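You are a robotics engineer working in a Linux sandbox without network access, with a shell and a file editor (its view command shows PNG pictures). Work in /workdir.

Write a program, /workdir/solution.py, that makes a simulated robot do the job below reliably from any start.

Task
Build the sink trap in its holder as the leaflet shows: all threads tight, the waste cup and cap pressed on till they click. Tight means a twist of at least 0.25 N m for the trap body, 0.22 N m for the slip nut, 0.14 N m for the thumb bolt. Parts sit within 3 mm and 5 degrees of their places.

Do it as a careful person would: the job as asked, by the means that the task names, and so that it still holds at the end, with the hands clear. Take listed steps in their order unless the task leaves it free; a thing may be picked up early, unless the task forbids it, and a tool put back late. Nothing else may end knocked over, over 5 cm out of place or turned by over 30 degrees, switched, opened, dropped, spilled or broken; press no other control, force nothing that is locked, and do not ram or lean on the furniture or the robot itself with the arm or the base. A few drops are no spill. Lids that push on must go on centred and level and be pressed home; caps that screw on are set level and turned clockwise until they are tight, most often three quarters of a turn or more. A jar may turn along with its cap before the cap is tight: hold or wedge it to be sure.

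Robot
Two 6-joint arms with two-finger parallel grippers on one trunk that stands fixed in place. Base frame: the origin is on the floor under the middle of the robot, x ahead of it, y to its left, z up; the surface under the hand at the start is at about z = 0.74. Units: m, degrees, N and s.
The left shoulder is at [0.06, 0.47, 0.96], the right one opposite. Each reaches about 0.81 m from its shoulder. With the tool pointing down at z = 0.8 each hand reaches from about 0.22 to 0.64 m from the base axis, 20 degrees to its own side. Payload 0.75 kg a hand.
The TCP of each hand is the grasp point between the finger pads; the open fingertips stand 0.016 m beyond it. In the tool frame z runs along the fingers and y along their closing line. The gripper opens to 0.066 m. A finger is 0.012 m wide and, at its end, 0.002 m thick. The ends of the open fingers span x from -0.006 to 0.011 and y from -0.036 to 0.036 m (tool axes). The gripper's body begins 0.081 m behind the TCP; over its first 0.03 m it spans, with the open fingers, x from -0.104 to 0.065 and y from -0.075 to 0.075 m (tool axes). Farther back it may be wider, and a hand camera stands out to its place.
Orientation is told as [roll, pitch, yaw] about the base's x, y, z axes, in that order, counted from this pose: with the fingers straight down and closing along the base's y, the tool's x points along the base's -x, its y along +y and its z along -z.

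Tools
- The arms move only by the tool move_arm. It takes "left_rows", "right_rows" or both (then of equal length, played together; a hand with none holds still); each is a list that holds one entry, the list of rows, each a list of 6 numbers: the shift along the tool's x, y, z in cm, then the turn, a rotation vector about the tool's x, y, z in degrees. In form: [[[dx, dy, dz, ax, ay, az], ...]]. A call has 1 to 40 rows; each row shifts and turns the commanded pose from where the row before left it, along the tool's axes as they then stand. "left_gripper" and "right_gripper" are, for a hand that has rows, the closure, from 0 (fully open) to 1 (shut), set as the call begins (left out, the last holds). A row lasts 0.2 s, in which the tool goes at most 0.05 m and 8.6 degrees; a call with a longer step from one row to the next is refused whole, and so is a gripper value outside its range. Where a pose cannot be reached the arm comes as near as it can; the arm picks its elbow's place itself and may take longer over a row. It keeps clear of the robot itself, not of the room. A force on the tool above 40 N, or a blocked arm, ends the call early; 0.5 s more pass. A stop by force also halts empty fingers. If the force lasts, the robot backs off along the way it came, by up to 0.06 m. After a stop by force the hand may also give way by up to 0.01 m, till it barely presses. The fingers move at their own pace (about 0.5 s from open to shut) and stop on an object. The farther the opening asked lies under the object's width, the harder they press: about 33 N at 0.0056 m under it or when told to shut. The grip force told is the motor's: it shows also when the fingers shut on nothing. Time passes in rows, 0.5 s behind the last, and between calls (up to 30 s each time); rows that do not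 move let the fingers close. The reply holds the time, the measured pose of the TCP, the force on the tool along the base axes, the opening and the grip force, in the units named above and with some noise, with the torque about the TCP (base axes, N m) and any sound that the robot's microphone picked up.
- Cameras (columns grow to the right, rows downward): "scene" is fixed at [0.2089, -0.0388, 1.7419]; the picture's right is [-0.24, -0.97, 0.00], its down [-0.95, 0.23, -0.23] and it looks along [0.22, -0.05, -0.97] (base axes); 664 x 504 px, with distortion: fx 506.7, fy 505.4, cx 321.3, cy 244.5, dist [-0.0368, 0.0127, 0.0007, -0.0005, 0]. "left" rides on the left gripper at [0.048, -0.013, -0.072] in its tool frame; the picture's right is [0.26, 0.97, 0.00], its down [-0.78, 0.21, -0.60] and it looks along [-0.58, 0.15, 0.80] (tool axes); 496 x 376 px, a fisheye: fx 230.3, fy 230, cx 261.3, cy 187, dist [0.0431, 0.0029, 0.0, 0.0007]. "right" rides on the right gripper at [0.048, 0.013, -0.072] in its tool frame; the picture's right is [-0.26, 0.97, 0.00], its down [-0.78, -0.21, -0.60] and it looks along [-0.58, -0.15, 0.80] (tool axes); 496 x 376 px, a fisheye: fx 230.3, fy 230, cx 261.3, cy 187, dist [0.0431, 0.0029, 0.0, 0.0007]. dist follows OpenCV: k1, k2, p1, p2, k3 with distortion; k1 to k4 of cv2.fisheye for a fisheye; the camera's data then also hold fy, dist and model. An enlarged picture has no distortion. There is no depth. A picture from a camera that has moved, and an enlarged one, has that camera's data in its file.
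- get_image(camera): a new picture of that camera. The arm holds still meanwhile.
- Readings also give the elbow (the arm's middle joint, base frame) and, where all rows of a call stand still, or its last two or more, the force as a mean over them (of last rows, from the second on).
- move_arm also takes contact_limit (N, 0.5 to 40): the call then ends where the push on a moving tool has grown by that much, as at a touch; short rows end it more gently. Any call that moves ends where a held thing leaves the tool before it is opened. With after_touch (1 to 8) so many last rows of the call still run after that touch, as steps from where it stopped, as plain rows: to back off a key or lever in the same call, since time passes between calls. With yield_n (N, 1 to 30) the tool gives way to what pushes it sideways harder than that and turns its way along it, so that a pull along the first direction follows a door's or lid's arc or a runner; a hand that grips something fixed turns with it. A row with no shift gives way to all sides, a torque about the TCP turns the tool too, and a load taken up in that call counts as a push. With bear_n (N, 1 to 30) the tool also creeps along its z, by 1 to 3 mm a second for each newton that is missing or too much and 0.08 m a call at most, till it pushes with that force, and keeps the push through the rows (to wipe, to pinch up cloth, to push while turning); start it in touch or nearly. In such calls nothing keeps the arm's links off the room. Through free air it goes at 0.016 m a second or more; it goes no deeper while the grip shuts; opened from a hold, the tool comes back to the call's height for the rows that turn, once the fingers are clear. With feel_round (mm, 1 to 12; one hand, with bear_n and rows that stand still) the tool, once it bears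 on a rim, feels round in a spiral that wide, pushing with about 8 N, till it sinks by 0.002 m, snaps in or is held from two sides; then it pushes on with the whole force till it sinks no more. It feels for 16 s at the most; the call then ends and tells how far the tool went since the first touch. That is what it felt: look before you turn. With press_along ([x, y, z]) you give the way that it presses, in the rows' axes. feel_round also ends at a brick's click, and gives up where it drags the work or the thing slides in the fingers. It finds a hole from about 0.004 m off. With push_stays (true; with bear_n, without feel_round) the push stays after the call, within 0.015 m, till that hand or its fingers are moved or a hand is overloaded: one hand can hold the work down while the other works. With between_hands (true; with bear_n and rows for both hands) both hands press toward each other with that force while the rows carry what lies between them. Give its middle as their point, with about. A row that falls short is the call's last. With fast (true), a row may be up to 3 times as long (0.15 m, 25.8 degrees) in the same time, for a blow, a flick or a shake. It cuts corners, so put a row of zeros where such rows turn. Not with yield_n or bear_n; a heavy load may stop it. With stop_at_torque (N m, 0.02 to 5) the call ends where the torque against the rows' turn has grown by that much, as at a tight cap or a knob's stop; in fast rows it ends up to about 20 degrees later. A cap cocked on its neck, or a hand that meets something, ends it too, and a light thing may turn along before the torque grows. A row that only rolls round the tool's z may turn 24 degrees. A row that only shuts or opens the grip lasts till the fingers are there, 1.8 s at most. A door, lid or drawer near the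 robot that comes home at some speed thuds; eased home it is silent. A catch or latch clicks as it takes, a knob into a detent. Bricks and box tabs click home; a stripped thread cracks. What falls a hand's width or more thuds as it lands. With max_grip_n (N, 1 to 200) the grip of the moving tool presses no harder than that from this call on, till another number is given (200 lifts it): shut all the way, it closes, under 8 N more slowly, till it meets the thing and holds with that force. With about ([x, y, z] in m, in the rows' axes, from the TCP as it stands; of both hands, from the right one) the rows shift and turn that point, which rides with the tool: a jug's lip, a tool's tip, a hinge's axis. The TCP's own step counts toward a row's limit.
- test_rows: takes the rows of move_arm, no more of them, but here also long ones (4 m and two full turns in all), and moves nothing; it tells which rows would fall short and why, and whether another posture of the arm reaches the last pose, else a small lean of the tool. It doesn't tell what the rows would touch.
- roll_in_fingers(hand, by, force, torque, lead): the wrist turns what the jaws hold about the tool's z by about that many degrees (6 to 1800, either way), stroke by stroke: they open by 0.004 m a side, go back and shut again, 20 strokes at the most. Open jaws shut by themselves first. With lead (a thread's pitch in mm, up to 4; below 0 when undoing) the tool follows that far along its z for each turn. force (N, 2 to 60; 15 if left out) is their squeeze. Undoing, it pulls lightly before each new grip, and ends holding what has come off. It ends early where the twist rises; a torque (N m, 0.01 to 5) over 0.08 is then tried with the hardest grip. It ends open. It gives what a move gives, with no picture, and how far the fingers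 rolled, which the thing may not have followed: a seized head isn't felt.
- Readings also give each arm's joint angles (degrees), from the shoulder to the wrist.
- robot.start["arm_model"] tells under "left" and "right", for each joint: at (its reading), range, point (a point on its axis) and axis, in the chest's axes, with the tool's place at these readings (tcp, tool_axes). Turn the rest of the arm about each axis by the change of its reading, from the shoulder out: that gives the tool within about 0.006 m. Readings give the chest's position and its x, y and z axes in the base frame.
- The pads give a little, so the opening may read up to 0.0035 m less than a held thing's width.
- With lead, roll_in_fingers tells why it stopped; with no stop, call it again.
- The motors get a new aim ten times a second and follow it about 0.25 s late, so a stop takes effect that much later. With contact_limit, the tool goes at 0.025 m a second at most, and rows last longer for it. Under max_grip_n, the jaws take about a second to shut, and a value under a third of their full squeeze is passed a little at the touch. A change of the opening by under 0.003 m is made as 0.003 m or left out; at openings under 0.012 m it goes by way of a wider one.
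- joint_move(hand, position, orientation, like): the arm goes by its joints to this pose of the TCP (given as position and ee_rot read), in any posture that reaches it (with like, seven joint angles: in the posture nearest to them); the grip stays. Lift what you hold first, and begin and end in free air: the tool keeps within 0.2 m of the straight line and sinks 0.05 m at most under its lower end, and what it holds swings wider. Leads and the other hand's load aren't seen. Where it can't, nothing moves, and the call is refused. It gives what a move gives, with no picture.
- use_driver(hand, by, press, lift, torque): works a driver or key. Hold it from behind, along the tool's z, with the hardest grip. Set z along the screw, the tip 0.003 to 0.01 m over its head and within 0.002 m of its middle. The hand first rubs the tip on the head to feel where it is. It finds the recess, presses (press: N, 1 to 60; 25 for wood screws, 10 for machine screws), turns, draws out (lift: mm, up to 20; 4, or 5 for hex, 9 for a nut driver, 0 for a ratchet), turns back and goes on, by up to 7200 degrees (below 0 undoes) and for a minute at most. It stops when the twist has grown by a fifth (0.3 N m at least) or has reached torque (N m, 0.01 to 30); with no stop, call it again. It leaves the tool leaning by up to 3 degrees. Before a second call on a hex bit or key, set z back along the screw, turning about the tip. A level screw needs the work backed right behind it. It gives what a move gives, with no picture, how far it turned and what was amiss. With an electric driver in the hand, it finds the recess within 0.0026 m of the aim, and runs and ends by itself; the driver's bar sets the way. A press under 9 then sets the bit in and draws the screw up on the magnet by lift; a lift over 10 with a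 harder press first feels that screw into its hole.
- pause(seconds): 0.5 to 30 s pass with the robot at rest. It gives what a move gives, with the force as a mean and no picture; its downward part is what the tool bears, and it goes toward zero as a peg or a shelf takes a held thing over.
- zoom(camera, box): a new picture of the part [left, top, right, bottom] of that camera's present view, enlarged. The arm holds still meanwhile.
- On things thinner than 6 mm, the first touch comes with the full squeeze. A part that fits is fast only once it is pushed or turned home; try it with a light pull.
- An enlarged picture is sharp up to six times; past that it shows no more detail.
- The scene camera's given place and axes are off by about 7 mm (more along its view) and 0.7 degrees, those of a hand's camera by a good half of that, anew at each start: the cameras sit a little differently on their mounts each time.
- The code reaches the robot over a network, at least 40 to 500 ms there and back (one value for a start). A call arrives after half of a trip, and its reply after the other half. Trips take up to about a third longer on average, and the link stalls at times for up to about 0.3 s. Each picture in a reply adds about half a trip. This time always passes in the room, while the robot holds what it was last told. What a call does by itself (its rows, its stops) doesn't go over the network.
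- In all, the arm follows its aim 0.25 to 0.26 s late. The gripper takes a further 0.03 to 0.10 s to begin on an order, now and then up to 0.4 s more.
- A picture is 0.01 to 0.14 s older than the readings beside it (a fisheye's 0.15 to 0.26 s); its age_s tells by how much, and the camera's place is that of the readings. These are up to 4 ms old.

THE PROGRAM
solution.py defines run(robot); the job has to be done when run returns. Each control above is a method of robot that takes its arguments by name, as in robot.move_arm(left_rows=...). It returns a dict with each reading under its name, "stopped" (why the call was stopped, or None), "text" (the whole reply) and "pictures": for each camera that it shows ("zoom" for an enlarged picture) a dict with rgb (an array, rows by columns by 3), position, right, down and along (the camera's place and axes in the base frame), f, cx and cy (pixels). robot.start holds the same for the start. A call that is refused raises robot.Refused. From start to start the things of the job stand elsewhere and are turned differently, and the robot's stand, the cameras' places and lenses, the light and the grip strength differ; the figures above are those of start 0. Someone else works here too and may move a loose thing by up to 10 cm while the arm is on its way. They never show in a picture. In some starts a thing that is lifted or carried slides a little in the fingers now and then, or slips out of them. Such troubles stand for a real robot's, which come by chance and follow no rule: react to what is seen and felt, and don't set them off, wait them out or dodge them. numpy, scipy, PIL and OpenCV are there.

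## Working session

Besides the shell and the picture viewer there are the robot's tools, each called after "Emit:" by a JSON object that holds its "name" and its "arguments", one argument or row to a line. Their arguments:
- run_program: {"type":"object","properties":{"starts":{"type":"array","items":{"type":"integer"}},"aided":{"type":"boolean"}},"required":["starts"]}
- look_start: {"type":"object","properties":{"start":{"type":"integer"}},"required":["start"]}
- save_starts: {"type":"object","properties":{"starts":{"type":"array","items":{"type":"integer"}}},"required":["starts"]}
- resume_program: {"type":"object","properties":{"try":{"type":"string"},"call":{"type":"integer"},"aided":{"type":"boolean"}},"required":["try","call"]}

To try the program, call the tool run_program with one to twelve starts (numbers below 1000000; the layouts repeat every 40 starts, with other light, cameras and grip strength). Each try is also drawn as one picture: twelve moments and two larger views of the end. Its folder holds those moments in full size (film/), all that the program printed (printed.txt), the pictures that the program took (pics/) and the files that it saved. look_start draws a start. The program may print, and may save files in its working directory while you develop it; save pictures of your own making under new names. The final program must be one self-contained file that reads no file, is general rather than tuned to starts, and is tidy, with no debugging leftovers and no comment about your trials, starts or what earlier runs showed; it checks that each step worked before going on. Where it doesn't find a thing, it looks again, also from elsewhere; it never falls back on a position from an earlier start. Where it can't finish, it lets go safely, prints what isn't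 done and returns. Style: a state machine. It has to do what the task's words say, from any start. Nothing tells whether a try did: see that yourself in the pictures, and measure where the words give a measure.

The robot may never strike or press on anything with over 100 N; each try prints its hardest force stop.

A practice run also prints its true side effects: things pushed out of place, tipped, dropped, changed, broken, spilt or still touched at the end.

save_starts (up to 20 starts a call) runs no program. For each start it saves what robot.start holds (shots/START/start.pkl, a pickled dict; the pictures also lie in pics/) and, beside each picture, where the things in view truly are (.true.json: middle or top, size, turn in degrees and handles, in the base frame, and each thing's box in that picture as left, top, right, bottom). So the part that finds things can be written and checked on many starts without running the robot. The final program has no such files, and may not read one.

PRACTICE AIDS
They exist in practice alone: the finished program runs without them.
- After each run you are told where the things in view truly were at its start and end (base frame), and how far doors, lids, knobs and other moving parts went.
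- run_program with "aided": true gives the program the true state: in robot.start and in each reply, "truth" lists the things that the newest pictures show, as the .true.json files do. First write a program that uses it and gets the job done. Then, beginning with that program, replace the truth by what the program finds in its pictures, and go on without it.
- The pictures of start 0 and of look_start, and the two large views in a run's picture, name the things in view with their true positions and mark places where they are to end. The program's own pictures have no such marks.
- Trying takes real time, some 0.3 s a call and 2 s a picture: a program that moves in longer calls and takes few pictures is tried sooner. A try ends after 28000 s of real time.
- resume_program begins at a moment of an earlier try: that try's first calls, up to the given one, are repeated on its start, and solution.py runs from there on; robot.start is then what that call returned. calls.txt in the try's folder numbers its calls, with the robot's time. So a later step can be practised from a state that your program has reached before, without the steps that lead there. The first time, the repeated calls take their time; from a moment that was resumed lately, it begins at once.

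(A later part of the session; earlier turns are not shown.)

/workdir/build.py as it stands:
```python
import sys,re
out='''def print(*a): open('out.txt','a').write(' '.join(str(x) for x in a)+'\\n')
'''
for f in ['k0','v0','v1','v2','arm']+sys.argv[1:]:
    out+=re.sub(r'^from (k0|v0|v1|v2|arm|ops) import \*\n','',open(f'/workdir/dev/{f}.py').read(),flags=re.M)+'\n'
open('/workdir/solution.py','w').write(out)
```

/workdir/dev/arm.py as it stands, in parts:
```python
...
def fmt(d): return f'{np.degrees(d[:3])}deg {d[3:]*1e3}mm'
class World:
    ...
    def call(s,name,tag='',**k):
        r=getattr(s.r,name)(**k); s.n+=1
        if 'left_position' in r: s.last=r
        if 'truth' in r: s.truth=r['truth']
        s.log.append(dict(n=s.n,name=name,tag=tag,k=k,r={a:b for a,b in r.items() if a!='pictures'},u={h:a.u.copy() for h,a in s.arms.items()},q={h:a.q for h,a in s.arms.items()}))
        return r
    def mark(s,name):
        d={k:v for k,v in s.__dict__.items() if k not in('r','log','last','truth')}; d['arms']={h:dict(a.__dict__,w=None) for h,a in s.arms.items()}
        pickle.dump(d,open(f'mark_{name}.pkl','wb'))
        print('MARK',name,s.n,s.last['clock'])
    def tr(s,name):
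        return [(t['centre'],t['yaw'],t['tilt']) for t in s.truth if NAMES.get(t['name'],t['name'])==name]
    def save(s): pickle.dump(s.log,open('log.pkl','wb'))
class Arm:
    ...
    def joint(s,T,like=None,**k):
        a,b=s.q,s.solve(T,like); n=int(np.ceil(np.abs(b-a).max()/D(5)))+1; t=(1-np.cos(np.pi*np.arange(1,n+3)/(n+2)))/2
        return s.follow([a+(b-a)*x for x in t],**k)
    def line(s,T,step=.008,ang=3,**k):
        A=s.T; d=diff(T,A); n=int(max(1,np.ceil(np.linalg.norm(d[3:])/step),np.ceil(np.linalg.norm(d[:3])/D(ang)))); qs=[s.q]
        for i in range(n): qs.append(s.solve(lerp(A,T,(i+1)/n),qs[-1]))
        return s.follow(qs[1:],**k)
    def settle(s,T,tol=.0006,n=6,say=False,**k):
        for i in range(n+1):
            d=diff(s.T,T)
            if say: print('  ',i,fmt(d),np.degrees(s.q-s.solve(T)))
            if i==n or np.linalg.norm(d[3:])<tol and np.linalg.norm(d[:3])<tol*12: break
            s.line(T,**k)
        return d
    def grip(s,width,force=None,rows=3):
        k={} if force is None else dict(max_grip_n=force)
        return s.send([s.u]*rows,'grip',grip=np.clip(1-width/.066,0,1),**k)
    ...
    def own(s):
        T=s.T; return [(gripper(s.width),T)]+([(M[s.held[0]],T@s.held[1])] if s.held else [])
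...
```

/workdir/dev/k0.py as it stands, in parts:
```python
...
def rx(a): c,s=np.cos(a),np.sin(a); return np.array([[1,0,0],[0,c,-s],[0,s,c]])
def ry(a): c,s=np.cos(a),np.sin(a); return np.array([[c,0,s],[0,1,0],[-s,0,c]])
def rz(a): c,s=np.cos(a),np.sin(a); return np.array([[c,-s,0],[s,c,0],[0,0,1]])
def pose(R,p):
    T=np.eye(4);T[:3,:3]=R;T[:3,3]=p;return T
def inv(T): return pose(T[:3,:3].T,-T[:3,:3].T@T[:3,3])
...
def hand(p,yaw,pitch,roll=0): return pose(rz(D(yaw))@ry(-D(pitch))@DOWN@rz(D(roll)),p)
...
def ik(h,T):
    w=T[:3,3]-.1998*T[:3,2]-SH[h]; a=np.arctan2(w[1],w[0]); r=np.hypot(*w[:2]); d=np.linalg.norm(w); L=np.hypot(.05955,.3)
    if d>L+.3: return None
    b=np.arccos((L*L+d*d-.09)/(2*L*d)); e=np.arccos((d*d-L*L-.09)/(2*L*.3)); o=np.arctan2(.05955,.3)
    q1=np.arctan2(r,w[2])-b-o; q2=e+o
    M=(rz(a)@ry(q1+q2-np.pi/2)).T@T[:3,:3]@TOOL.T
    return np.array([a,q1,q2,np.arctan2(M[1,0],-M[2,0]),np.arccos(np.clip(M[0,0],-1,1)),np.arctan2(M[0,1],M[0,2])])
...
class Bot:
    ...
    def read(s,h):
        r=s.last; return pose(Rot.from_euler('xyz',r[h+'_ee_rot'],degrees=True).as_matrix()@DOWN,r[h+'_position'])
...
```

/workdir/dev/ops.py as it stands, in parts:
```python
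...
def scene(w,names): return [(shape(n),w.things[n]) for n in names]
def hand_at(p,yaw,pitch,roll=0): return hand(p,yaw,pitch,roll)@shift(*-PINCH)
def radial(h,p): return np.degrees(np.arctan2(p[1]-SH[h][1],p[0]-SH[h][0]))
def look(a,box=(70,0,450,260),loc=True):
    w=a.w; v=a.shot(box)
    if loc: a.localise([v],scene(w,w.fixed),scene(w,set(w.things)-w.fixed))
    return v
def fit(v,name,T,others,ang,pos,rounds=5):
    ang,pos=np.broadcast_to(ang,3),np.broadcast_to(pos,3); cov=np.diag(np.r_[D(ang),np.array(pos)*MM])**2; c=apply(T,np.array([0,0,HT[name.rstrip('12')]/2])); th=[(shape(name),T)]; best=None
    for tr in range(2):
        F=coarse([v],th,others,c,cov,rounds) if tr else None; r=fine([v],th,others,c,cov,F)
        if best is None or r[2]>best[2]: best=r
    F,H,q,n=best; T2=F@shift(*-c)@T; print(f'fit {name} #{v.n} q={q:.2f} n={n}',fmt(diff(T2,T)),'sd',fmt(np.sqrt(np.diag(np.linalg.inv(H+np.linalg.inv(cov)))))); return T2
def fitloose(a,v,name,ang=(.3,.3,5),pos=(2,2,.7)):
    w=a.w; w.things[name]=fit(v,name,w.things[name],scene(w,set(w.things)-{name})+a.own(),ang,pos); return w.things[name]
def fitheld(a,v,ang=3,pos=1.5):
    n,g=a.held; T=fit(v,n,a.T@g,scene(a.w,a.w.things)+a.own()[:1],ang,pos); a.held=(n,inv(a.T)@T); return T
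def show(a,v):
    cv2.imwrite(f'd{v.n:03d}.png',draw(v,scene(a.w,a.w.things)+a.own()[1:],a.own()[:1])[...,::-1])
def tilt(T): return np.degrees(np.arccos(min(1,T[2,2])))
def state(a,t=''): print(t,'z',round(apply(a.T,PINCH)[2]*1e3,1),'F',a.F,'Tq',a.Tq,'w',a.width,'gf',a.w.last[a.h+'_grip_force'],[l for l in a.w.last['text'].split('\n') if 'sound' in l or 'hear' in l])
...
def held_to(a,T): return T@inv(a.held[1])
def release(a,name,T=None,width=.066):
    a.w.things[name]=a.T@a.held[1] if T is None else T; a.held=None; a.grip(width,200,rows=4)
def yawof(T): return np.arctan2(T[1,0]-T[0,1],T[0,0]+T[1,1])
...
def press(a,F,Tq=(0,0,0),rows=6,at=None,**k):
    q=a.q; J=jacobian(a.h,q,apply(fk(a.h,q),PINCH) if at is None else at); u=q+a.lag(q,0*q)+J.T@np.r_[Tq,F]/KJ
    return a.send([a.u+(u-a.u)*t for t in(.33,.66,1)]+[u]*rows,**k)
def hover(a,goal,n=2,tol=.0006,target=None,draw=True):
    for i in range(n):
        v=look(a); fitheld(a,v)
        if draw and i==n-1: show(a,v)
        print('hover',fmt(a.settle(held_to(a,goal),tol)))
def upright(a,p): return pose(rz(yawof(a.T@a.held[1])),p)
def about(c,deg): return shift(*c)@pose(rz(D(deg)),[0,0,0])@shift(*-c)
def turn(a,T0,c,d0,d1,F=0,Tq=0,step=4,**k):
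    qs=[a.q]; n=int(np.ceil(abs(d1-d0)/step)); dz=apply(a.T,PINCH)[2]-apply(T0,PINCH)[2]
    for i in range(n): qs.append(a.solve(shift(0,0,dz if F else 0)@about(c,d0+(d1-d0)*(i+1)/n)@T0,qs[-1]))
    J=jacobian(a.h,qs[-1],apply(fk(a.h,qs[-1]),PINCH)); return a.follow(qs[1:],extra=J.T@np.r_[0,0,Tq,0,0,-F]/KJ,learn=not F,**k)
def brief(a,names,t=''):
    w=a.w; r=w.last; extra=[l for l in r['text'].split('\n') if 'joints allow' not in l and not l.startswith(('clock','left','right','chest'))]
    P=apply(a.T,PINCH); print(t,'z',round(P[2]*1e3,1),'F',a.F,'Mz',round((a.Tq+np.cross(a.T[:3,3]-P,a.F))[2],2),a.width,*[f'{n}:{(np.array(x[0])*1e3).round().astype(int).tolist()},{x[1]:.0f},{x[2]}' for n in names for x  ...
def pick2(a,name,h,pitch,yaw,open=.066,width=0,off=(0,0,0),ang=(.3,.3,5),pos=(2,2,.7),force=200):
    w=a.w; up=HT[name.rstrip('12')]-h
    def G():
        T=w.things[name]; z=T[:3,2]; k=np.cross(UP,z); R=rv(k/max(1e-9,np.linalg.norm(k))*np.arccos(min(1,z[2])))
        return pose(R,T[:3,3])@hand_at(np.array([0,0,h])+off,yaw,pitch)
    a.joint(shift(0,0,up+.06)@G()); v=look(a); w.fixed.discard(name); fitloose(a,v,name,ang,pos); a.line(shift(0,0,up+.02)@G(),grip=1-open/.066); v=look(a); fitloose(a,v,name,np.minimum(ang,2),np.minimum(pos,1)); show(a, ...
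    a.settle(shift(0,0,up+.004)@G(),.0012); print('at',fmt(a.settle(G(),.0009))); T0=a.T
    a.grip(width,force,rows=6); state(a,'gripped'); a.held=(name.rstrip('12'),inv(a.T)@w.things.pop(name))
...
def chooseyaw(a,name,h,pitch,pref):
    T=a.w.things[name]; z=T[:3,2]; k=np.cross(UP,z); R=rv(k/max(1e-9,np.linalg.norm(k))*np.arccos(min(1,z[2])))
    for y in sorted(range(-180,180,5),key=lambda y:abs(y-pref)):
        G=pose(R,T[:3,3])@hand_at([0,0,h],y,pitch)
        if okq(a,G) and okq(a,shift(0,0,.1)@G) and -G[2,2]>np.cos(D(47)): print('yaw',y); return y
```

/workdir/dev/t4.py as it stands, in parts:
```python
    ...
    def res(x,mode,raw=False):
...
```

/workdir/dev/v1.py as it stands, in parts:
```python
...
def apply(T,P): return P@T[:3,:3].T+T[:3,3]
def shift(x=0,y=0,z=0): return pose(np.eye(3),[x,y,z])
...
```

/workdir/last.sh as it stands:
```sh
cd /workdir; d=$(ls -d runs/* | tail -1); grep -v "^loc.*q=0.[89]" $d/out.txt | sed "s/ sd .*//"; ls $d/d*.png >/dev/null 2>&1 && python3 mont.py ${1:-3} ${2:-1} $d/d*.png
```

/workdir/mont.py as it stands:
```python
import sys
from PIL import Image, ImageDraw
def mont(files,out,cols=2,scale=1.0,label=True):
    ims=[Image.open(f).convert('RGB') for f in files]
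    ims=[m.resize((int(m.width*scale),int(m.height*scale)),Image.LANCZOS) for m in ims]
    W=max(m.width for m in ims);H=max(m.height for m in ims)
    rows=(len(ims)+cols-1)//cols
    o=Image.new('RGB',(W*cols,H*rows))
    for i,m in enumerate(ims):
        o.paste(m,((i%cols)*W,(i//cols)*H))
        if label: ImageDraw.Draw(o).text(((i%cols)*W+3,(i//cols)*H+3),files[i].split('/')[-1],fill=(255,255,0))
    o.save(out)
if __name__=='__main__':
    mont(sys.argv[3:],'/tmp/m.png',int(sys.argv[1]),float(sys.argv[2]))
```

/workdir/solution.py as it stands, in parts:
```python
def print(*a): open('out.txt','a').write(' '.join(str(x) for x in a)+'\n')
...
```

```bash
cd /workdir/dev; python3 - <<'E'
from arm import *
L=pickle.load(open('../runs/024_start4/log.pkl','rb'))
pq=None;h='right';pc=None
for e in L:
    if e['name']=='move_arm' and 365<=e['n']<=392:
        q=e['q'][h]; u=e['u'][h]
        if pq is not None: print(e['n'],len(e['k'][h+'_rows'][0]),round(e['r']['clock']-pc,1),'du',np.degrees(u-pu)[[1,2,4]],'dq',np.degrees(q-pq)[[1,2,4]],'u-q',np.degrees(u-q),e['r'][h+'_ft_force'])
        pq=q;pu=u
    pc=e['r'].get('clock',pc)
print(np.degrees(q))
E
```

```text
366 4 1.5 du [-0.03  0.14 -0.04] dq [ 0.07  1.08 -0.21] u-q [-0.1  -1.88 -0.65  0.21  0.01  0.13] [4.5, 4.3, 0.5]
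367 4 1.5 du [-0.05 -0.11  0.01] dq [-0.05 -0.3   0.13] u-q [-0.07 -1.88 -0.45  0.16 -0.11 -0.18] [4.7, 3.3, 0.1]
368 4 1.6 du [-0.03 -0.06  0.  ] dq [-0.04 -0.23 -0.29] u-q [-0.05 -1.87 -0.28  0.24  0.17 -0.08] [5.8, 5.5, 1.7]
369 4 1.5 du [-0.01 -0.01  0.03] dq [-0.28  0.12  0.17] u-q [-0.07 -1.6  -0.41  0.34  0.04 -0.19] [2.7, 1.1, 0.0]
370 4 1.6 du [ 0.03 -0.03  0.  ] dq [ 0.   -0.17  0.2 ] u-q [-0.06 -1.57 -0.27  0.4  -0.16 -0.31] [-5.1, -5.3, -2.6]
372 5 2.4 du [ 0.06  1.71 -1.64] dq [ 0.04  2.16 -1.58] u-q [-0.11 -1.56 -0.72  0.26 -0.21  0.09] [-3.8, -3.2, -1.8]
373 4 1.7 du [ 0.02 -0.05 -0.03] dq [-0.04  0.04 -0.12] u-q [-0.   -1.49 -0.81  0.13 -0.13  0.09] [-0.3, 0.9, -0.7]
374 4 1.6 du [ 0.02 -0.04 -0.01] dq [ 0.02 -0.15  0.03] u-q [ 0.03 -1.48 -0.71  0.06 -0.17  0.28] [-1.8, -2.1, -1.2]
375 4 1.6 du [ 0.02 -0.03 -0.02] dq [-0.01  0.45 -0.51] u-q [ 0.03 -1.45 -1.19  0.05  0.33  0.18] [0.3, -0.3, -1.3]
376 4 1.5 du [ 0.02 -0.04  0.03] dq [ 0.01 -0.4   0.19] u-q [-0.17 -1.43 -0.82  0.29  0.18 -0.15] [1.5, 1.1, -0.8]
377 4 1.6 du [ 0.02 -0.03  0.02] dq [ 0.06 -0.18  0.3 ] u-q [-0.15 -1.47 -0.68  0.14 -0.11  0.2 ] [-5.6, -5.1, -1.7]
379 4 2.3 du [-0.08  0.22 -0.25] dq [ 0.24 -0.24  0.02] u-q [-0.08 -1.79 -0.21  0.27 -0.37 -0.05] [-0.5, -0.8, 0.0]
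380 4 1.6 du [-0.01 -0.   -0.03] dq [-0.16  0.42 -0.52] u-q [-0.08 -1.65 -0.63  0.09  0.12  0.05] [-4.5, -3.5, -2.8]
381 4 1.6 du [-0.   -0.02  0.01] dq [ 0.05 -0.46  0.1 ] u-q [-0.1  -1.7  -0.18  0.17  0.03  0.15] [4.2, 3.6, 0.9]
382 4 1.5 du [-0.    0.02  0.  ] dq [-0.09  0.96 -0.6 ] u-q [-0.09 -1.61 -1.13  0.09  0.64  0.16] [0.5, 1.0, -1.4]
383 4 1.5 du [ 0.   -0.03  0.03] dq [ 0.07 -0.85  0.84] u-q [-0.06 -1.68 -0.32  0.24 -0.18 -0.15] [-1.3, -1.1, -1.3]
384 5 1.8 du [ 0.13  1.3  -1.28] dq [-0.07  2.15 -1.61] u-q [-0.06 -1.48 -1.17 -0.08  0.16  0.29] [-5.1, -2.9, -1.7]
385 5 1.8 du [ 0.3   1.75 -1.82] dq [ 0.19  1.57 -1.93] u-q [-0.06 -1.37 -0.99  0.15  0.28  0.29] [4.9, 3.7, 1.7]
386 5 1.7 du [ 0.33  1.31 -1.45] dq [ 0.6  -0.16 -0.41] u-q [-0.03 -1.64  0.48  0.18 -0.77 -0.25] [-5.2, -4.2, -1.8]
387 5 2.0 du [ 0.4   1.19 -1.4 ] dq [ 0.87  1.15 -1.59] u-q [-0.03 -2.11  0.52  0.24 -0.57 -0.11] [-3.0, -1.8, -1.5]
388 5 1.7 du [ 0.46  1.08 -1.35] dq [-0.01  1.73 -1.5 ] u-q [-0.05 -1.64 -0.13  0.12 -0.42  0.05] [-5.3, -3.2, -1.5]
389 4 1.5 du [ 0.31  0.59 -0.79] dq [ 0.41  0.4  -0.79] u-q [-0.06 -1.74  0.06  0.22 -0.41 -0.25] [0.4, 1.1, 0.9]
390 4 1.6 du [ 0.33  0.56 -0.77] dq [-0.06  0.6  -1.21] u-q [-0.13 -1.36  0.02 -0.06  0.03 -0.39] [-0.1, -0.5, 2.4]
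391 5 1.7 du [ 0.23  0.35 -0.5 ] dq [ 0.16  0.92 -0.7 ] u-q [-0.15 -1.29 -0.55  0.31  0.22 -0.35] [-5.8, -3.8, -0.4]
392 9 2.5 du [ 0.6   0.47 -0.08] dq [ 0.03 -0.12  0.3 ] u-q [-0.09 -0.71  0.04 -0.27 -0.15  0.16] [-1.4, -0.5, 1.9]
[ 38.08  45.04  57.96  29.85  54.14 -54.01]
```

```bash
cd /workdir; cat >> dev/ops.py <<'E'
def screw(a,name,h,pitch,mid,sw,N,n,zfine,open=.066,F=3,each=1):
    w=a.w; ab=lambda T:apply(T,np.array([0,0,h]))
    for k in range(n):
        T=w.things[name]; G=hand_at(ab(T),mid+sw/2,pitch); a.line(G,ang=6,grip=1-open/.066); v=look(a); T=fitloose(a,v,name,(1,1,.1),1.5); print(T[:3,3]*1e3)
        if k==0: show(a,v)
        c=ab(T); G=hand_at(c,mid+sw/2,pitch); a.settle(G,.0012,3); w.mark(f'{name}{k}')
        a.grip(0,200,rows=5); T0=a.T; m=8 if w.tr(name)[0][0][2]<zfine else each; y0=w.tr(name)[0][1]
        for i in range(m): turn(a,T0,c,-sw*i/m,-sw*(i+1)/m,F=F,relax=False); brief(a,N,f'{k}.{i}')
        dy=(y0-w.tr(name)[0][1])%360
        press(a,(0,0,0)); w.things[name]=about(c,-dy)@T; a.grip(open,rows=3)
        if not sw-25<dy<sw+25: break
E
cat > dev/x16.py <<'E'
def run(robot):
    w=World(robot,'/workdir/runs/024_start4/mark_o.pkl'); L,R=w.arms['left'],w.arms['right']
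    try:
        a=R; top=apply(w.things['tube'],np.array([0,0,.095])); yaw=radial('right',top); w.things['nut']=pose(rz(yawof(w.things['nut'])),[top[0],top[1],.872]); del w.things['washer']
        screw(a,'nut',.010,40,yaw,90,['nut','tube','body'],14,.877)
        a.line(shift(0,0,.07)@a.T); v=look(a); print(fitloose(a,v,'nut',(1,1,5),1.5)[:3,3]*1e3,fitloose(a,v,'tube',(1,1,.1),1.5)[:3,3]*1e3); show(a,v); w.mark('p')
    finally: w.save()
E
python3 build.py ops x16
```

```text
(no output)
```

Emit:
{"name": "resume_program", "arguments": {
  "try": "024_start4",
  "call": 400,
  "aided": true
}}

```text
start 4: the program ran to its end; ended at 1061 s after 125 calls; force stops 0; side effects: none; picture: runs/025_start4/film.png
truly, at the start (base frame, m): sediment cup middle [0.553, 0.11, 0.776], turned -90.0 degrees; sealing ring middle [0.458, 0.11, 0.757], turned -90.0 degrees; dip tube middle [0.338, 0.184, 0.795], turned -66.0 degrees; red washer middle [0.377, 0.082, 0.751], turned 8.0 degrees; sealing ring middle [0.458, -0.14, 0.757], turned -90.0 degrees; waste strainer middle [0.554, -0.291, 0.754], turned 92.0 degrees; trap body middle [0.538, 0.205, 0.782], turned -90.0 degrees; slip nut middle [0.324, -0.06, 0.757], turned -32.0 degrees; waste cup middle [0.553, -0.14, 0.768], turned -90.0 degrees; thumb bolt middle [0.402, -0.028, 0.758], turned 80.0 degrees; waste cap middle [0.372, -0.243, 0.755], turned -166.0 degrees; blue work board middle [0.468, -0.015, 0.751], turned -90.0 degrees; trap holder middle [0.503, -0.015, 0.762], turned -90.0 degrees
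truly, at the end (base frame, m): sediment cup middle [0.502, -0.017, 0.786], turned -122.0 degrees; sealing ring middle [0.503, -0.016, 0.804], turned -123.0 degrees; dip tube middle [0.503, -0.017, 0.886], turned -122.0 degrees; red washer middle [0.503, -0.017, 0.877], turned -37.0 degrees; sealing ring middle [0.458, -0.14, 0.757], turned -90.0 degrees; waste strainer middle [0.554, -0.292, 0.753], turned 90.0 degrees; trap body middle [0.49, -0.009, 0.84], turned -121.0 degrees; slip nut middle [0.502, -0.017, 0.875], turned 170.0 degrees; waste cup middle [0.554, -0.14, 0.768], turned -90.0 degrees; thumb bolt middle [0.399, -0.023, 0.758], turned 77.0 degrees; waste cap middle [0.372, -0.243, 0.755], turned -166.0 degrees; trap holder middle [0.502, -0.017, 0.762], turned -121.0 degrees; blue work board middle [0.469, -0.015, 0.751], turned -90.0 degrees; sink trap leaflet middle [0.76, -0.09, 0.873], turned -89.0 degrees
```

```bash
cd /workdir; sh last.sh 3 1 | grep -v "^fit\|^MARK nut"
```

```text
loc right #402 q=0.78 n=552 [ 0.21  0.02 -0.04]deg [-1.09  0.09  0.25]mm
[502.29 -15.45 873.19]
0.0 z 884.0 F [-3.8 -6.8  1.9] Mz 0.12 0.0474 nut:[504, -16, 882],135,0 tube:[505, -16, 886],-88,0 body:[489, -17, 840],-84,0
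loc right #409 q=0.76 n=557 [0.11 0.01 0.03]deg [ 0.14 -0.5  -0.54]mm
[501.91 -15.11 872.46]
1.0 z 881.8 F [-1.2 -2.   2.9] Mz 0.13 0.0474 nut:[504, -15, 881],45,0 tube:[504, -15, 886],-88,0 body:[489, -17, 840],-84,0
loc right #417 q=0.77 n=556 [ 0.01 -0.05  0.01]deg [ 0.15 -0.01 -0.22]mm
[502.   -15.07 871.81]
2.0 z 879.9 F [-3.6 -5.5  3. ] Mz 0.12 0.0474 nut:[504, -15, 881],-45,0 tube:[504, -15, 886],-87,0 body:[489, -17, 840],-84,0
loc right #426 q=0.78 n=544 [-0.    0.03  0.  ]deg [-0.05 -0.05 -0.02]mm
[502.09 -15.11 871.14]
3.0 z 878.0 F [-1.  -5.2  3.8] Mz 0.13 0.0474 nut:[503, -17, 880],-134,1 tube:[504, -17, 887],-86,1 body:[488, -18, 840],-84,1
loc right #435 q=0.78 n=569 [-0.01  0.08 -0.03]deg [ 0.52 -0.28 -0.02]mm
[501.99 -15.2  870.62]
4.0 z 879.6 F [-1.3 -5.7  2.1] Mz 0.12 0.0474 nut:[503, -15, 879],135,0 tube:[503, -15, 886],-86,0 body:[489, -17, 840],-84,0
loc right #441 q=0.77 n=552 [ 0.08 -0.03  0.04]deg [-0.31  0.04 -0.11]mm
[502.23 -15.3  869.95]
5.0 z 879.7 F [-4.2 -6.5  4.7] Mz 0.15 0.0474 nut:[504, -15, 879],45,0 tube:[503, -15, 886],-86,0 body:[489, -17, 840],-84,0
loc right #447 q=0.77 n=550 [-0.02 -0.04  0.02]deg [-0.15  0.36 -0.01]mm
[502.08 -15.26 869.26]
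6.0 z 880.0 F [-3.  -4.7  2.4] Mz 0.12 0.0474 nut:[503, -17, 878],-44,1 tube:[503, -17, 887],-86,1 body:[488, -18, 840],-84,1
loc right #456 q=0.78 n=546 [-0.05  0.07 -0.  ]deg [-0.   -0.31 -0.09]mm
[502.03 -15.31 868.66]
7.0 z 878.6 F [-2.  -4.1  1.9] Mz 0.17 0.0474 nut:[503, -16, 877],-134,0 tube:[504, -16, 886],-86,0 body:[488, -18, 840],-84,0
loc right #463 q=0.78 n=553 [-0.   -0.05 -0.03]deg [0.33 0.29 0.3 ]mm
[501.94 -15.51 868.13]
8.0 z 877.6 F [-2.9 -5.7  1.9] Mz 0.15 0.0474 nut:[504, -15, 877],135,0 tube:[504, -15, 886],-86,0 body:[489, -17, 840],-84,0
loc right #472 q=0.78 n=545 [0.05 0.09 0.02]deg [-0.05 -0.01 -0.36]mm
[502.06 -15.2  867.34]
9.0 z 880.9 F [-2.4 -4.4  4.1] Mz 0.15 0.0474 nut:[503, -16, 876],46,0 tube:[504, -16, 886],-86,0 body:[489, -17, 840],-84,0
loc right #481 q=0.77 n=555 [-0.   -0.07  0.01]deg [ 0.13 -0.01  0.16]mm
[502.14 -15.14 866.51]
10.0 z 877.2 F [5.6 5.  1.9] Mz 0.13 0.0474 nut:[504, -15, 876],34,0 tube:[504, -15, 886],-86,0 body:[489, -17, 840],-84,0
10.1 z 876.8 F [5.3 3.8 1.4] Mz 0.09 0.0474 nut:[504, -15, 876],23,0 tube:[504, -15, 886],-86,0 body:[489, -17, 840],-84,0
10.2 z 876.6 F [4.6 4.9 2.5] Mz 0.03 0.0474 nut:[504, -16, 876],12,0 tube:[504, -16, 886],-86,0 body:[489, -17, 840],-84,0
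10.3 z 876.6 F [3.1 3.9 2.7] Mz 0.03 0.0474 nut:[504, -15, 876],0,0 tube:[504, -15, 886],-86,0 body:[489, -17, 840],-84,0
10.4 z 876.4 F [-6.  -7.2  6.6] Mz 0.07 0.0474 nut:[504, -14, 876],-11,1 tube:[505, -14, 887],-86,1 body:[489, -16, 840],-84,1
10.5 z 876.6 F [-4.2 -6.   3.9] Mz 0.1 0.0474 nut:[505, -15, 876],-22,1 tube:[506, -15, 887],-86,1 body:[490, -17, 840],-84,1
10.6 z 876.4 F [-3.1 -5.   4.2] Mz 0.14 0.0474 nut:[505, -15, 876],-33,1 tube:[506, -15, 887],-86,1 body:[490, -17, 840],-84,1
10.7 z 876.6 F [-4.7 -7.6  4.3] Mz 0.11 0.0474 nut:[504, -16, 876],-44,0 tube:[505, -16, 886],-86,0 body:[489, -17, 840],-84,0
loc right #496 q=0.77 n=539 [ 0.02 -0.03  0.04]deg [-0.29 -0.24 -0.  ]mm
[502.21 -15.15 866.05]
11.0 z 876.7 F [5.7 4.4 1.9] Mz 0.15 0.0474 nut:[504, -16, 875],-55,0 tube:[505, -16, 886],-86,0 body:[489, -17, 840],-84,0
11.1 z 876.5 F [4.5 3.2 2.3] Mz 0.1 0.0474 nut:[504, -15, 875],-66,0 tube:[505, -15, 886],-86,0 body:[489, -17, 840],-84,0
11.2 z 875.7 F [4.6 4.  2.9] Mz 0.06 0.0474 nut:[504, -15, 875],-78,0 tube:[505, -15, 886],-86,0 body:[489, -17, 840],-84,0
11.3 z 876.7 F [3.9 2.5 2.7] Mz 0.05 0.0474 nut:[504, -15, 875],-89,0 tube:[505, -15, 886],-86,0 body:[489, -17, 840],-84,0
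11.4 z 875.8 F [-5.2 -6.7  5.3] Mz 0.09 0.0474 nut:[504, -15, 875],-100,0 tube:[505, -15, 886],-86,0 body:[489, -17, 840],-84,0
11.5 z 876.1 F [-4.2 -4.9  4.2] Mz 0.12 0.0474 nut:[504, -15, 875],-111,0 tube:[505, -15, 886],-86,0 body:[489, -17, 840],-84,0
11.6 z 875.8 F [-3.4 -5.5  3.9] Mz 0.11 0.0474 nut:[504, -16, 875],-122,0 tube:[505, -16, 886],-86,0 body:[489, -17, 840],-84,0
11.7 z 876.2 F [-4.1 -7.3  5.2] Mz 0.12 0.0474 nut:[504, -15, 875],-133,0 tube:[505, -15, 886],-86,0 body:[489, -17, 840],-85,0
loc right #510 q=0.78 n=559 [ 0.04 -0.01  0.01]deg [-0.01 -0.06 -0.14]mm
[502.08 -15.35 865.52]
12.0 z 875.1 F [4.2 2.7 3.2] Mz 0.35 0.0474 nut:[503, -15, 875],-144,1 tube:[504, -14, 887],-86,1 body:[489, -16, 840],-85,1
12.1 z 875.3 F [5.5 4.1 2.8] Mz 0.75 0.0474 nut:[502, -14, 875],-154,1 tube:[503, -14, 887],-90,1 body:[488, -15, 840],-88,1
12.2 z 874.9 F [5.1 4.  2.2] Mz 0.69 0.0477 nut:[502, -14, 875],-164,1 tube:[503, -14, 887],-97,1 body:[487, -13, 840],-96,1
12.3 z 874.4 F [2.8 2.7 3.7] Mz 0.83 0.0477 nut:[502, -14, 875],-174,1 tube:[503, -14, 887],-106,1 body:[487, -11, 840],-105,1
12.4 z 874.3 F [-4.3 -5.9  4.3] Mz 0.67 0.0477 nut:[503, -15, 875],175,1 tube:[504, -16, 887],-117,1 body:[490, -9, 840],-116,1
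12.5 z 873.8 F [-2.3 -4.9  5. ] Mz 0.48 0.0481 nut:[503, -16, 875],173,0 tube:[504, -16, 886],-119,0 body:[490, -9, 840],-118,0
12.6 z 873.8 F [-1.1 -3.8  3.4] Mz 0.71 0.0474 nut:[502, -16, 875],172,1 tube:[502, -16, 887],-120,1 body:[489, -9, 840],-118,1
12.7 z 873.9 F [-0.5 -5.4  4.2] Mz 0.69 0.0474 nut:[500, -16, 875],169,1 tube:[501, -16, 887],-123,1 body:[488, -9, 840],-121,1
loc right #525 q=0.71 n=482 [-0.5   0.58 -0.17]deg [3.2  1.51 1.84]mm
[502.27 -15.43 866.14] [502.63 -15.43 839.91]
MARK p 525 1060.7
```

```bash
cd /workdir; grep "MARK nut12" runs/025_start4/out.txt; cat > dev/x17.py <<'E'
def run(robot):
    w=World(robot,'/workdir/runs/025_start4/mark_nut12.pkl'); L,R=w.arms['left'],w.arms['right']
    try:
        a=R; top=apply(w.things['tube'],np.array([0,0,.095])); yaw=radial('right',top); c=apply(w.things['nut'],np.array([0,0,.01])); N=['nut','tube','body']
        a.grip(0,200,rows=5); T0=a.T; brief(a,N)
        for i in range(5): 
            turn(a,T0,c,-3*i,-3*i-3,F=3,relax=False); brief(a,N,i)
        w.call('pause',seconds=3); brief(a,N,'wait')
        press(a,(0,0,0)); brief(a,N); a.grip(.066,rows=3); a.line(shift(0,0,.09)@a.T); v=look(a); print(fitloose(a,v,'tube',(1,1,.1),1.5)[:3,3]*1e3); top=apply(w.things['tube'],np.array([0,0,.095]))
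        a.joint(hand_at([.5,-.17,.96],yaw,35)); w.mark('p')
        pick2(a,'cup',.029,38,chooseyaw(a,'cup',.029,38,0)); a.line(shift(0,0,.05)@a.T); v=look(a); print(tilt(fitheld(a,v))); show(a,v); N=['cup','tube']; brief(a,N)
        a.line(shift(0,0,.16)@a.T,step=.02); a.joint(hand_at(top+[0,0,.06],yaw,38)); goal=upright(a,top+[0,0,.012]); hover(a,goal,1); goal[2,3]-=.009; hover(a,goal,2); w.mark('q')
        for z in (-.004,-.008,-.012):
            g=held_to(a,shift(0,0,z)@goal); a.line(g,learn=False); brief(a,N,z)
        for f in (5,10,15,20,25,30,35,0): press(a,(0,0,-f)); brief(a,N,f)
        v=look(a); print(fitheld(a,v)[:3,3]*1e3); show(a,v); release(a,'cup'); brief(a,N,'rel'); a.line(shift(0,0,.04)@a.T); v=look(a); print(fitloose(a,v,'cup',(1,1,.1),1.5)[:3,3]*1e3); show(a,v); w.mark('r')
    finally: w.save()
E
python3 build.py ops x17
```

```text
MARK nut12 512 1037.4
```

Emit:
{"name": "resume_program", "arguments": {
  "try": "025_start4",
  "call": 512,
  "aided": true
}}

```text
start 4: the program ran to its end; ended at 1159 s after 64 calls; force stops 0; side effects: none; picture: runs/026_start4/film.png
truly, at the start (base frame, m): sediment cup middle [0.553, 0.11, 0.776], turned -90.0 degrees; sealing ring middle [0.458, 0.11, 0.757], turned -90.0 degrees; dip tube middle [0.338, 0.184, 0.795], turned -66.0 degrees; red washer middle [0.377, 0.082, 0.751], turned 8.0 degrees; sealing ring middle [0.458, -0.14, 0.757], turned -90.0 degrees; waste strainer middle [0.554, -0.291, 0.754], turned 92.0 degrees; trap body middle [0.538, 0.205, 0.782], turned -90.0 degrees; slip nut middle [0.324, -0.06, 0.757], turned -32.0 degrees; waste cup middle [0.553, -0.14, 0.768], turned -90.0 degrees; thumb bolt middle [0.402, -0.028, 0.758], turned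 80.0 degrees; waste cap middle [0.372, -0.243, 0.755], turned -166.0 degrees; blue work board middle [0.468, -0.015, 0.751], turned -90.0 degrees; trap holder middle [0.503, -0.015, 0.762], turned -90.0 degrees
truly, at the end (base frame, m): sediment cup middle [0.504, -0.016, 0.786], turned -91.0 degrees; sealing ring middle [0.503, -0.014, 0.804], turned -91.0 degrees; dip tube middle [0.504, -0.016, 0.886], turned -87.0 degrees; sealing ring middle [0.458, -0.14, 0.757], turned -90.0 degrees; waste strainer middle [0.554, -0.292, 0.753], turned 90.0 degrees; trap body middle [0.489, -0.017, 0.84], turned -84.0 degrees; slip nut middle [0.504, -0.016, 0.875], turned -147.0 degrees; waste cup middle [0.504, -0.016, 0.94], turned -45.0 degrees; thumb bolt middle [0.403, -0.026, 0.758], turned 71.0 degrees; waste cap middle [0.372, -0.243, 0.755], turned -166.0 degrees; trap holder middle [0.504, -0.016, 0.762], turned -90.0 degrees; blue work board middle [0.469, -0.015, 0.751], turned -90.0 degrees; sink trap leaflet middle [0.76, -0.09, 0.873], turned -89.0 degrees
```

```bash
cd /workdir; sh last.sh 3 1 | grep -v "^MARK nut"
```

```text
 z 874.9 F [ 1.9  0.4 -0.1] Mz 0.05 0.0474 nut:[504, -15, 875],-133,0 tube:[505, -15, 886],-85,0 body:[489, -17, 840],-84,0
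0 z 875.3 F [7.1 4.5 3.3] Mz 0.19 0.0474 nut:[503, -15, 875],-136,1 tube:[504, -14, 887],-86,1 body:[488, -16, 840],-84,1
1 z 875.1 F [4.6 3.9 3.6] Mz 0.26 0.0474 nut:[503, -15, 875],-139,0 tube:[504, -15, 887],-86,0 body:[489, -16, 840],-85,0
2 z 875.2 F [4.6 3.  3.2] Mz 0.29 0.0474 nut:[503, -15, 875],-142,1 tube:[504, -15, 887],-86,1 body:[488, -17, 840],-85,1
3 z 875.5 F [5.7 3.4 2.1] Mz 0.44 0.0474 nut:[503, -15, 875],-145,1 tube:[503, -15, 887],-86,1 body:[488, -16, 840],-85,1
4 z 875.1 F [5.3 3.6 2.4] Mz 0.53 0.0474 nut:[503, -15, 875],-147,1 tube:[503, -14, 887],-87,1 body:[488, -16, 840],-85,1
wait z 875.4 F [5.7 3.2 0.5] Mz 0.26 0.0474 nut:[503, -15, 875],-148,1 tube:[503, -15, 887],-87,1 body:[488, -16, 840],-85,1
 z 875.3 F [-3.  -1.5  0.5] Mz 0.05 0.0474 nut:[502, -15, 875],-148,1 tube:[503, -14, 887],-87,1 body:[488, -16, 840],-85,1
loc right #523 q=0.79 n=510 [-0.04 -0.07 -0.1 ]deg [ 0.04 -0.01 -0.21]mm
fit tube #523 q=0.76 n=136 [-1.19 -0.28 -0.  ]deg [ 0.22 -0.29 -1.11]mm
[502.12 -15.1  838.32]
MARK p 524 1062.2
yaw 0
fit cup #526 q=0.77 n=204 [-0.04 -0.27 -0.  ]deg [-0.25  0.17  0.86]mm
fit cup #528 q=0.80 n=212 [-0.02 -0.18  0.01]deg [-0.5   0.03  0.48]mm
at [ 0.01 -0.19  0.08]deg [0.51 0.32 1.25]mm
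gripped z 779.4 F [1.1 1.2 0.3] Tq [ 0.03 -0.01  0.  ] w 0.0551 gf 30.4 []
fit cup #538 q=0.84 n=191 [-0.06 -0.13 -0.  ]deg [ 0.72 -0.05  0.68]mm
0.633066146622098
 z 827.9 F [-0.6  0.7 -0.8] Mz 0.03 0.0551 cup:[555, -140, 818],-90,0 tube:[504, -15, 886],-87,0
fit cup #541 q=0.80 n=193 [0.21 0.04 0.  ]deg [-0.2   0.12  0.03]mm
hover [-0.11 -0.01  0.05]deg [-0.29 -0.11 -0.07]mm
fit cup #548 q=0.82 n=193 [-0.04  0.15 -0.  ]deg [-0.08  0.02 -0.06]mm
hover [-0.24 -0.04  0.08]deg [ 0.61 -1.17 -0.11]mm
fit cup #555 q=0.82 n=190 [ 0.17 -0.2   0.  ]deg [ 0.21  0.2  -0.04]mm
hover [-0.02 -0.12 -0.09]deg [-0.05 -0.16 -0.3 ]mm
MARK q 561 1127.9
-0.004 z 961.7 F [1.9 2.2 0.2] Mz -0.0 0.0551 cup:[505, -14, 951],-44,1 tube:[504, -15, 886],-87,0
-0.008 z 959.4 F [ 1.1  2.5 -0.1] Mz 0.01 0.0551 cup:[505, -14, 949],-44,1 tube:[504, -15, 886],-87,0
-0.012 z 954.3 F [-2. -1. -2.] Mz 0.02 0.0551 cup:[504, -15, 944],-44,1 tube:[504, -15, 886],-87,0
5 z 953.5 F [1.5 0.5 1.5] Mz 0.02 0.0551 cup:[504, -15, 943],-44,1 tube:[504, -15, 886],-87,0
10 z 951.1 F [-0.3  0.   6.1] Mz -0.04 0.0551 cup:[503, -16, 941],-44,1 tube:[503, -16, 886],-87,0
15 z 950.4 F [ 3.8  3.1 17.6] Mz 0.02 0.0551 cup:[503, -16, 940],-44,1 tube:[503, -16, 886],-87,0
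20 z 949.5 F [ 2.   2.4 23.5] Mz 0.02 0.0551 cup:[503, -16, 939],-44,0 tube:[503, -16, 886],-87,0 heard: snap
25 z 949.6 F [ 1.8  1.6 29.8] Mz 0.01 0.0551 cup:[503, -16, 939],-45,0 tube:[503, -16, 886],-87,0
30 z 949.6 F [ 0.4  0.6 32.4] Mz 0.01 0.0551 cup:[503, -16, 939],-45,0 tube:[503, -16, 886],-87,0
35 z 946.1 F [ 4.4  5.4 34.2] Mz 0.01 0.0551 cup:[502, -17, 939],-44,0 tube:[503, -17, 886],-87,0
0 z 945.9 F [4.7 3.4 2.8] Mz 0.02 0.0551 cup:[503, -17, 940],-45,1 tube:[503, -16, 887],-87,1
loc right #573 q=0.79 n=554 [-0.05  0.09  0.11]deg [ 0.38 -0.02  0.4 ]mm
fit cup #573 q=0.81 n=183 [ 1.06 -1.06 -0.  ]deg [1.42 1.2  3.65]mm
[501.49 -16.07 919.84]
rel z 946.1 F [4.1 3.4 0.4] Mz -0.02 0.0659 cup:[504, -16, 940],-45,0 tube:[504, -16, 886],-87,0
fit cup #576 q=0.76 n=215 [-0.15  0.11  0.  ]deg [0.49 0.33 0.88]mm
[501.99 -15.74 920.72]
MARK r 576 1158.2
```

```bash
cd /workdir
sed -i "s/    F,H,q,n=best; T2=/    global lastq; F,H,q,n=best; lastq=q; T2=/" dev/ops.py
cat > dev/x18.py <<'E'
def run(robot):
    w=World(robot,'/workdir/runs/026_start4/mark_r.pkl'); L,R=w.arms['left'],w.arms['right']
    try:
        a=R; w.things['cup']=pose(np.eye(3),w.things['cup'][:3,3]); top=apply(w.things['cup'],np.array([0,0,.041])); yaw=radial('right',top); N=['ring','cup']
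        a.joint(hand_at([.44,-.17,.98],yaw-30,30)); y=chooseyaw(a,'ring2',.0025,36,0)
        pick2(a,'ring2',.0025,36,y,open=.016,off=rz(D(y))@[0,.0265,0]); a.line(shift(0,0,.03)@a.T); v=look(a); T=fitheld(a,v,5); show(a,v); print(tilt(T))
        a.line(shift(0,0,.2)@a.T,step=.02); a.joint(hand_at(top+[0,0,.04]+rz(D(yaw))@[0,.0265,0],yaw,36)); goal=upright(a,top+[0,0,.012]); hover(a,goal,1); goal[2,3]-=.009; hover(a,goal,1)
        goal[2,3]-=.002; a.settle(held_to(a,goal),n=4); state(a); print(w.tr('ring'))
        release(a,'ring2',pose(np.eye(3),top-[0,0,.003]),.012); a.line(shift(0,0,.03)@a.T); a.grip(.066); v=look(a); print(tilt(fitloose(a,v,'ring2',3,2)),w.tr('ring')); show(a,v); w.mark('s')
        a.joint(hand_at([.5,-.25,.98],0,30)); w.things['strainer']=pose(rx(D(18)),[.554,-.289,.7455]); N=['strainer','cup']
        a.joint(hand_at([.554,-.29,.83],0,30)); v=look(a); fitloose(a,v,'strainer',(8,8,.1),3); show(a,v)
        pick2(a,'strainer',.015,36,chooseyaw(a,'strainer',.015,36,0),ang=(2,2,.1),pos=1.5); a.line(shift(0,0,.05)@a.T); v=look(a); print(tilt(fitheld(a,v))); show(a,v); brief(a,N)
        a.line(shift(0,0,.18)@a.T,step=.02); a.joint(hand_at(top+[0,0,.05],yaw,36)); goal=upright(a,top+[0,0,.012]); hover(a,goal,1); goal[2,3]-=.009; hover(a,goal,1); w.mark('t')
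        for z in (-.006,-.012,-.016):
            g=held_to(a,shift(0,0,z)@goal); a.line(g,learn=False); brief(a,N,z)
        for f in (6,0): press(a,(0,0,-f)); brief(a,N,f)
        release(a,'strainer'); a.line(shift(0,0,.03)@a.T); v=look(a); print(fitloose(a,v,'strainer',(1,1,.1),1.5)[:3,3]*1e3,w.tr('ring')); show(a,v); brief(a,N); w.mark('u')
        a.line(shift(-.08,-.06,0)@a.T); a.joint(hand([.42,-.42,1.05],0,10))
        c=np.array([.403,-.026,.758]); a=L; a.joint(hand_at([.39,.05,.98],-90,25)); a.joint(hand_at(c+[0,0,.05],-100,25)); v=look(a); res=[]
        for az in (71,251):
            T=fit(v,'bolt',pose(rz(D(az))@ry(np.pi/2),c)@shift(0,0,-.021),scene(w,w.things)+a.own(),(1,1,15),(3,3,1)); res.append((lastq,az,T))
        _,az,T=max(res,key=lambda r:r[0]); w.things['bolt']=T; show(a,v); sd=np.degrees(np.arctan2(-T[1,2],-T[0,2])); print('stud dir',sd)
        a.joint(hand_at([.39,.05,.98],-90,25)); w.mark('v')
        if sd>0: a.joint(hand([.42,.42,1.05],0,10)); a=R; a.joint(hand_at([.39,-.1,.98],90,25))
        G=lambda:hand_at(apply(w.things['bolt'],np.array([0,0,.035])),np.degrees(np.arctan2(-w.things['bolt'][1,2],-w.things['bolt'][0,2])),43)
        print(np.degrees(ik(a.h,G())))
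        a.joint(shift(0,0,.03)@G(),grip=.4); v=look(a); fitloose(a,v,'bolt',(1,1,3),1); show(a,v); a.settle(shift(0,0,.014)@G(),.0012); print('at',fmt(a.settle(G(),.0009)))
        a.grip(0,200,rows=6); a.held=('bolt',inv(a.T)@w.things.pop('bolt')); a.line(shift(0,0,.05)@a.T); v=look(a); fitheld(a,v); show(a,v); N=['bolt','strainer','cup']; brief(a,N); w.mark('w')
        a.line(shift(0,0,.2)@a.T,step=.02); yaw=radial(a.h,top); Ts=[(abs(o),held_to(a,pose(rz(D(s)),top+[0,0,.02]))) for s in range(0,360,5) for o in [0]]
        Ts=[(abs(abs(ik(a.h,T)[5])-D(125)),T) for _,T in Ts if ik(a.h,T) is not None and ik(a.h,T)[2]>D(38) and ik(a.h,T)[4]>D(20) and ik(a.h,T)[5]>0]; T=min(Ts,key=lambda t:t[0])[1]; print(np.degrees(ik(a.h,T)))
        a.joint(shift(-.06,0,.02)@T,like=ik(a.h,T)); a.line(T); goal=upright(a,top+[0,0,.012]); hover(a,goal,1); goal[2,3]=top[2]-.006; hover(a,goal,2); w.mark('x')
        for z in (-.005,-.009,-.013,-.016):
            g=held_to(a,shift(0,0,z)@goal); a.line(g,learn=False); brief(a,N,z)
        press(a,(0,0,-4)); brief(a,N); T0=a.T; print(np.degrees(a.q))
        for i in range(2): turn(a,T0,top,-15*i,-15*i-15,F=3,relax=False); brief(a,N,i); print(np.degrees(a.q))
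        press(a,(0,0,0)); v=look(a); fitheld(a,v); show(a,v); release(a,'bolt',width=.034); brief(a,N,'rel'); a.line(shift(0,0,.04)@a.T); v=look(a); print(fitloose(a,v,'bolt',(2,2,.1),1.5)[:3,3]*1e3); show(a,v); w.mark('y')
        a.joint(hand_at(top+[0,0,.06],yaw+40,42),like=ik(a.h,hand_at(top+[0,0,.06],yaw+40,42)))
        screw(a,'bolt',.036,42,yaw,80,N,16,0,open=.036,each=2)
        a.line(shift(0,0,.04)@a.T); v=look(a); print(fitloose(a,v,'bolt',(2,2,.1),1.5)[:3,3]*1e3); show(a,v); w.mark('z')
    finally: w.save()
E
python3 build.py ops x18; cd dev; python3 - <<'E'
from ops import *
top=np.array([.502,-.016,.961]); c=np.array([.403,-.026,.758])
for h,az in(('left',-109),('right',71)):
    G=hand_at(c,az,43); print(h,np.degrees(ik(h,G)),np.degrees(ik(h,shift(0,0,.25)@G)))
    g=inv(G)@pose(rz(D(az+180))@ry(np.pi/2),c)@shift(0,0,-.035)
    for s in range(0,360,15):
        q=ik(h,pose(rz(D(s)),top+[0,0,.02])@inv(g))
        if q is not None: print(s,np.degrees(q))
for p in([.44,-.17,.98],):print(np.degrees(ik('right',hand_at(p,16,30))))
print(np.degrees(ik('left',hand_at(c+[0,0,.05],-100,25))))
print(np.degrees(ik('right',hand_at(top+[0,0,.05],46,36))))
E
```

```text
left [-43.    55.19  67.86 -53.46  50.85  99.11] [-43.    38.08  50.15 -40.11  75.25  70.78]
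0 [-59.95  48.7   32.92  41.    74.75 117.43]
270 [ -36.34   43.4    42.79  -39.71   67.22 -119.35]
285 [ -39.55   34.69   58.33  -33.14   50.88 -131.71]
300 [ -43.8    30.28   65.85  -18.7    39.54 -154.16]
315 [-48.59  29.24  67.6    4.44  36.3  173.97]
330 [-53.26  31.47  63.85  25.09  42.93 144.73]
345 [-57.17  37.22  53.91  36.19  56.26 126.18]
right [  46.28   40.26  100.32   92.84   16.59 -111.58] [ 46.28  15.36  87.11  26.18  40.28 -39.17]
0 [  58.23   38.7    51.3   -42.35   67.36 -112.91]
15 [  55.19   30.57   65.37  -37.26   51.23 -124.58]
30 [  50.98   25.89   73.11  -24.8    38.63 -145.5 ]
45 [  46.03   24.23   75.79   -1.38   33.   -178.14]
60 [ 41.04  25.58  73.61  22.89  37.65 148.32]
75 [ 36.72  29.95  66.42  36.42  49.75 126.23]
90 [ 33.56  37.66  53.13  42.02  65.56 113.76]
105 [ 31.7   52.91  24.86  44.57  86.51 110.31]
345 [  59.95   57.82   15.21  -44.94   91.   -112.51]
[ 43.91   8.47  96.92 -18.06  49.01  36.72]
[-49.09  49.14  61.71 -23.56  55.13  62.12]
[45.71 33.   55.37  0.2  55.63 -0.35]
```

```bash
cd /workdir; python3 - <<'E'
s=open('dev/x18.py').read()
s=s.replace("for az in (71,251):","for az in range(0,360,30):").replace("-D(125))","-D(152))").replace("ik(a.h,T)[5]>0]","ik(a.h,T)[5]<0]")
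open('dev/x18.py','w').write(s)
E
python3 build.py ops x18
```

```text
(no output)
```

Emit:
{"name": "resume_program", "arguments": {
  "try": "026_start4",
  "call": 576,
  "aided": true
}}

```text
start 4: the program crashed; ended at 1226 s after 35 calls; force stops 0; side effects: none; picture: runs/027_start4/film.png
truly, at the start (base frame, m): sediment cup middle [0.553, 0.11, 0.776], turned -90.0 degrees; sealing ring middle [0.458, 0.11, 0.757], turned -90.0 degrees; dip tube middle [0.338, 0.184, 0.795], turned -66.0 degrees; red washer middle [0.377, 0.082, 0.751], turned 8.0 degrees; sealing ring middle [0.458, -0.14, 0.757], turned -90.0 degrees; waste strainer middle [0.554, -0.291, 0.754], turned 92.0 degrees; trap body middle [0.538, 0.205, 0.782], turned -90.0 degrees; slip nut middle [0.324, -0.06, 0.757], turned -32.0 degrees; waste cup middle [0.553, -0.14, 0.768], turned -90.0 degrees; thumb bolt middle [0.402, -0.028, 0.758], turned 80.0 degrees; waste cap middle [0.372, -0.243, 0.755], turned -166.0 degrees; blue work board middle [0.468, -0.015, 0.751], turned -90.0 degrees; trap holder middle [0.503, -0.015, 0.762], turned -90.0 degrees
truly, at the end (base frame, m): sediment cup middle [0.504, -0.016, 0.786], turned -91.0 degrees; sealing ring middle [0.503, -0.014, 0.804], turned -91.0 degrees; dip tube middle [0.504, -0.016, 0.886], turned -87.0 degrees; sealing ring middle [0.503, -0.017, 0.959], turned -42.0 degrees; waste strainer middle [0.554, -0.292, 0.753], turned 90.0 degrees; trap body middle [0.489, -0.017, 0.84], turned -84.0 degrees; slip nut middle [0.504, -0.016, 0.875], turned -147.0 degrees; waste cup middle [0.504, -0.016, 0.94], turned -45.0 degrees; thumb bolt middle [0.403, -0.026, 0.758], turned 71.0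 degrees; waste cap middle [0.372, -0.243, 0.755], turned -166.0 degrees; sink trap leaflet middle [0.76, -0.09, 0.873], turned -89.0 degrees; trap holder middle [0.504, -0.016, 0.762], turned -90.0 degrees; blue work board middle [0.469, -0.015, 0.751], turned -90.0 degrees
Traceback (most recent call last):
  File "solution.py", line 492, in run
    pick2(a,'strainer',.015,36,chooseyaw(a,'strainer',.015,36,0),ang=(2,2,.1),pos=1.5); a.line(shift(0,0,.05)@a.T); v=look(a); print(tilt(fitheld(a,v))); show(a,v); brief(a,N)
    ~~~~~^^^^^^^^^^^^^^^^^^^^^^^^^^^^^^^^^^^^^^^^^^^^^^^^^^^^^^^^^^^^^^^^^^^^^^^^^^^^^
  File "solution.py", line 459, in pick2
    a.joint(shift(0,0,up+.06)@G()); v=look(a); w.fixed.discard(name); fitloose(a,v,name,ang,pos); a.line(shift(0,0,up+.02)@G(),grip=1-open/.066); v=look(a); fitloose(a,v,name,np.minimum(ang,2),np.minimum(pos,1)); show(a,v)
    ~~~~~~~^^^^^^^^^^^^^^^^^^^^^^^
  File "solution.py", line 347, in joint
    return s.follow([a+(b-a)*x for x in t],**k)
           ~~~~~~~~^^^^^^^^^^^^^^^^^^^^^^^^^^^^
  File "solution.py", line 336, in follow
    if min(q[4] for q in qs)<D(10): print('SINGULAR',np.degrees(qs[-1])); raise RuntimeError
                                                                          ^^^^^^^^^^^^^^^^^^
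RuntimeError
```

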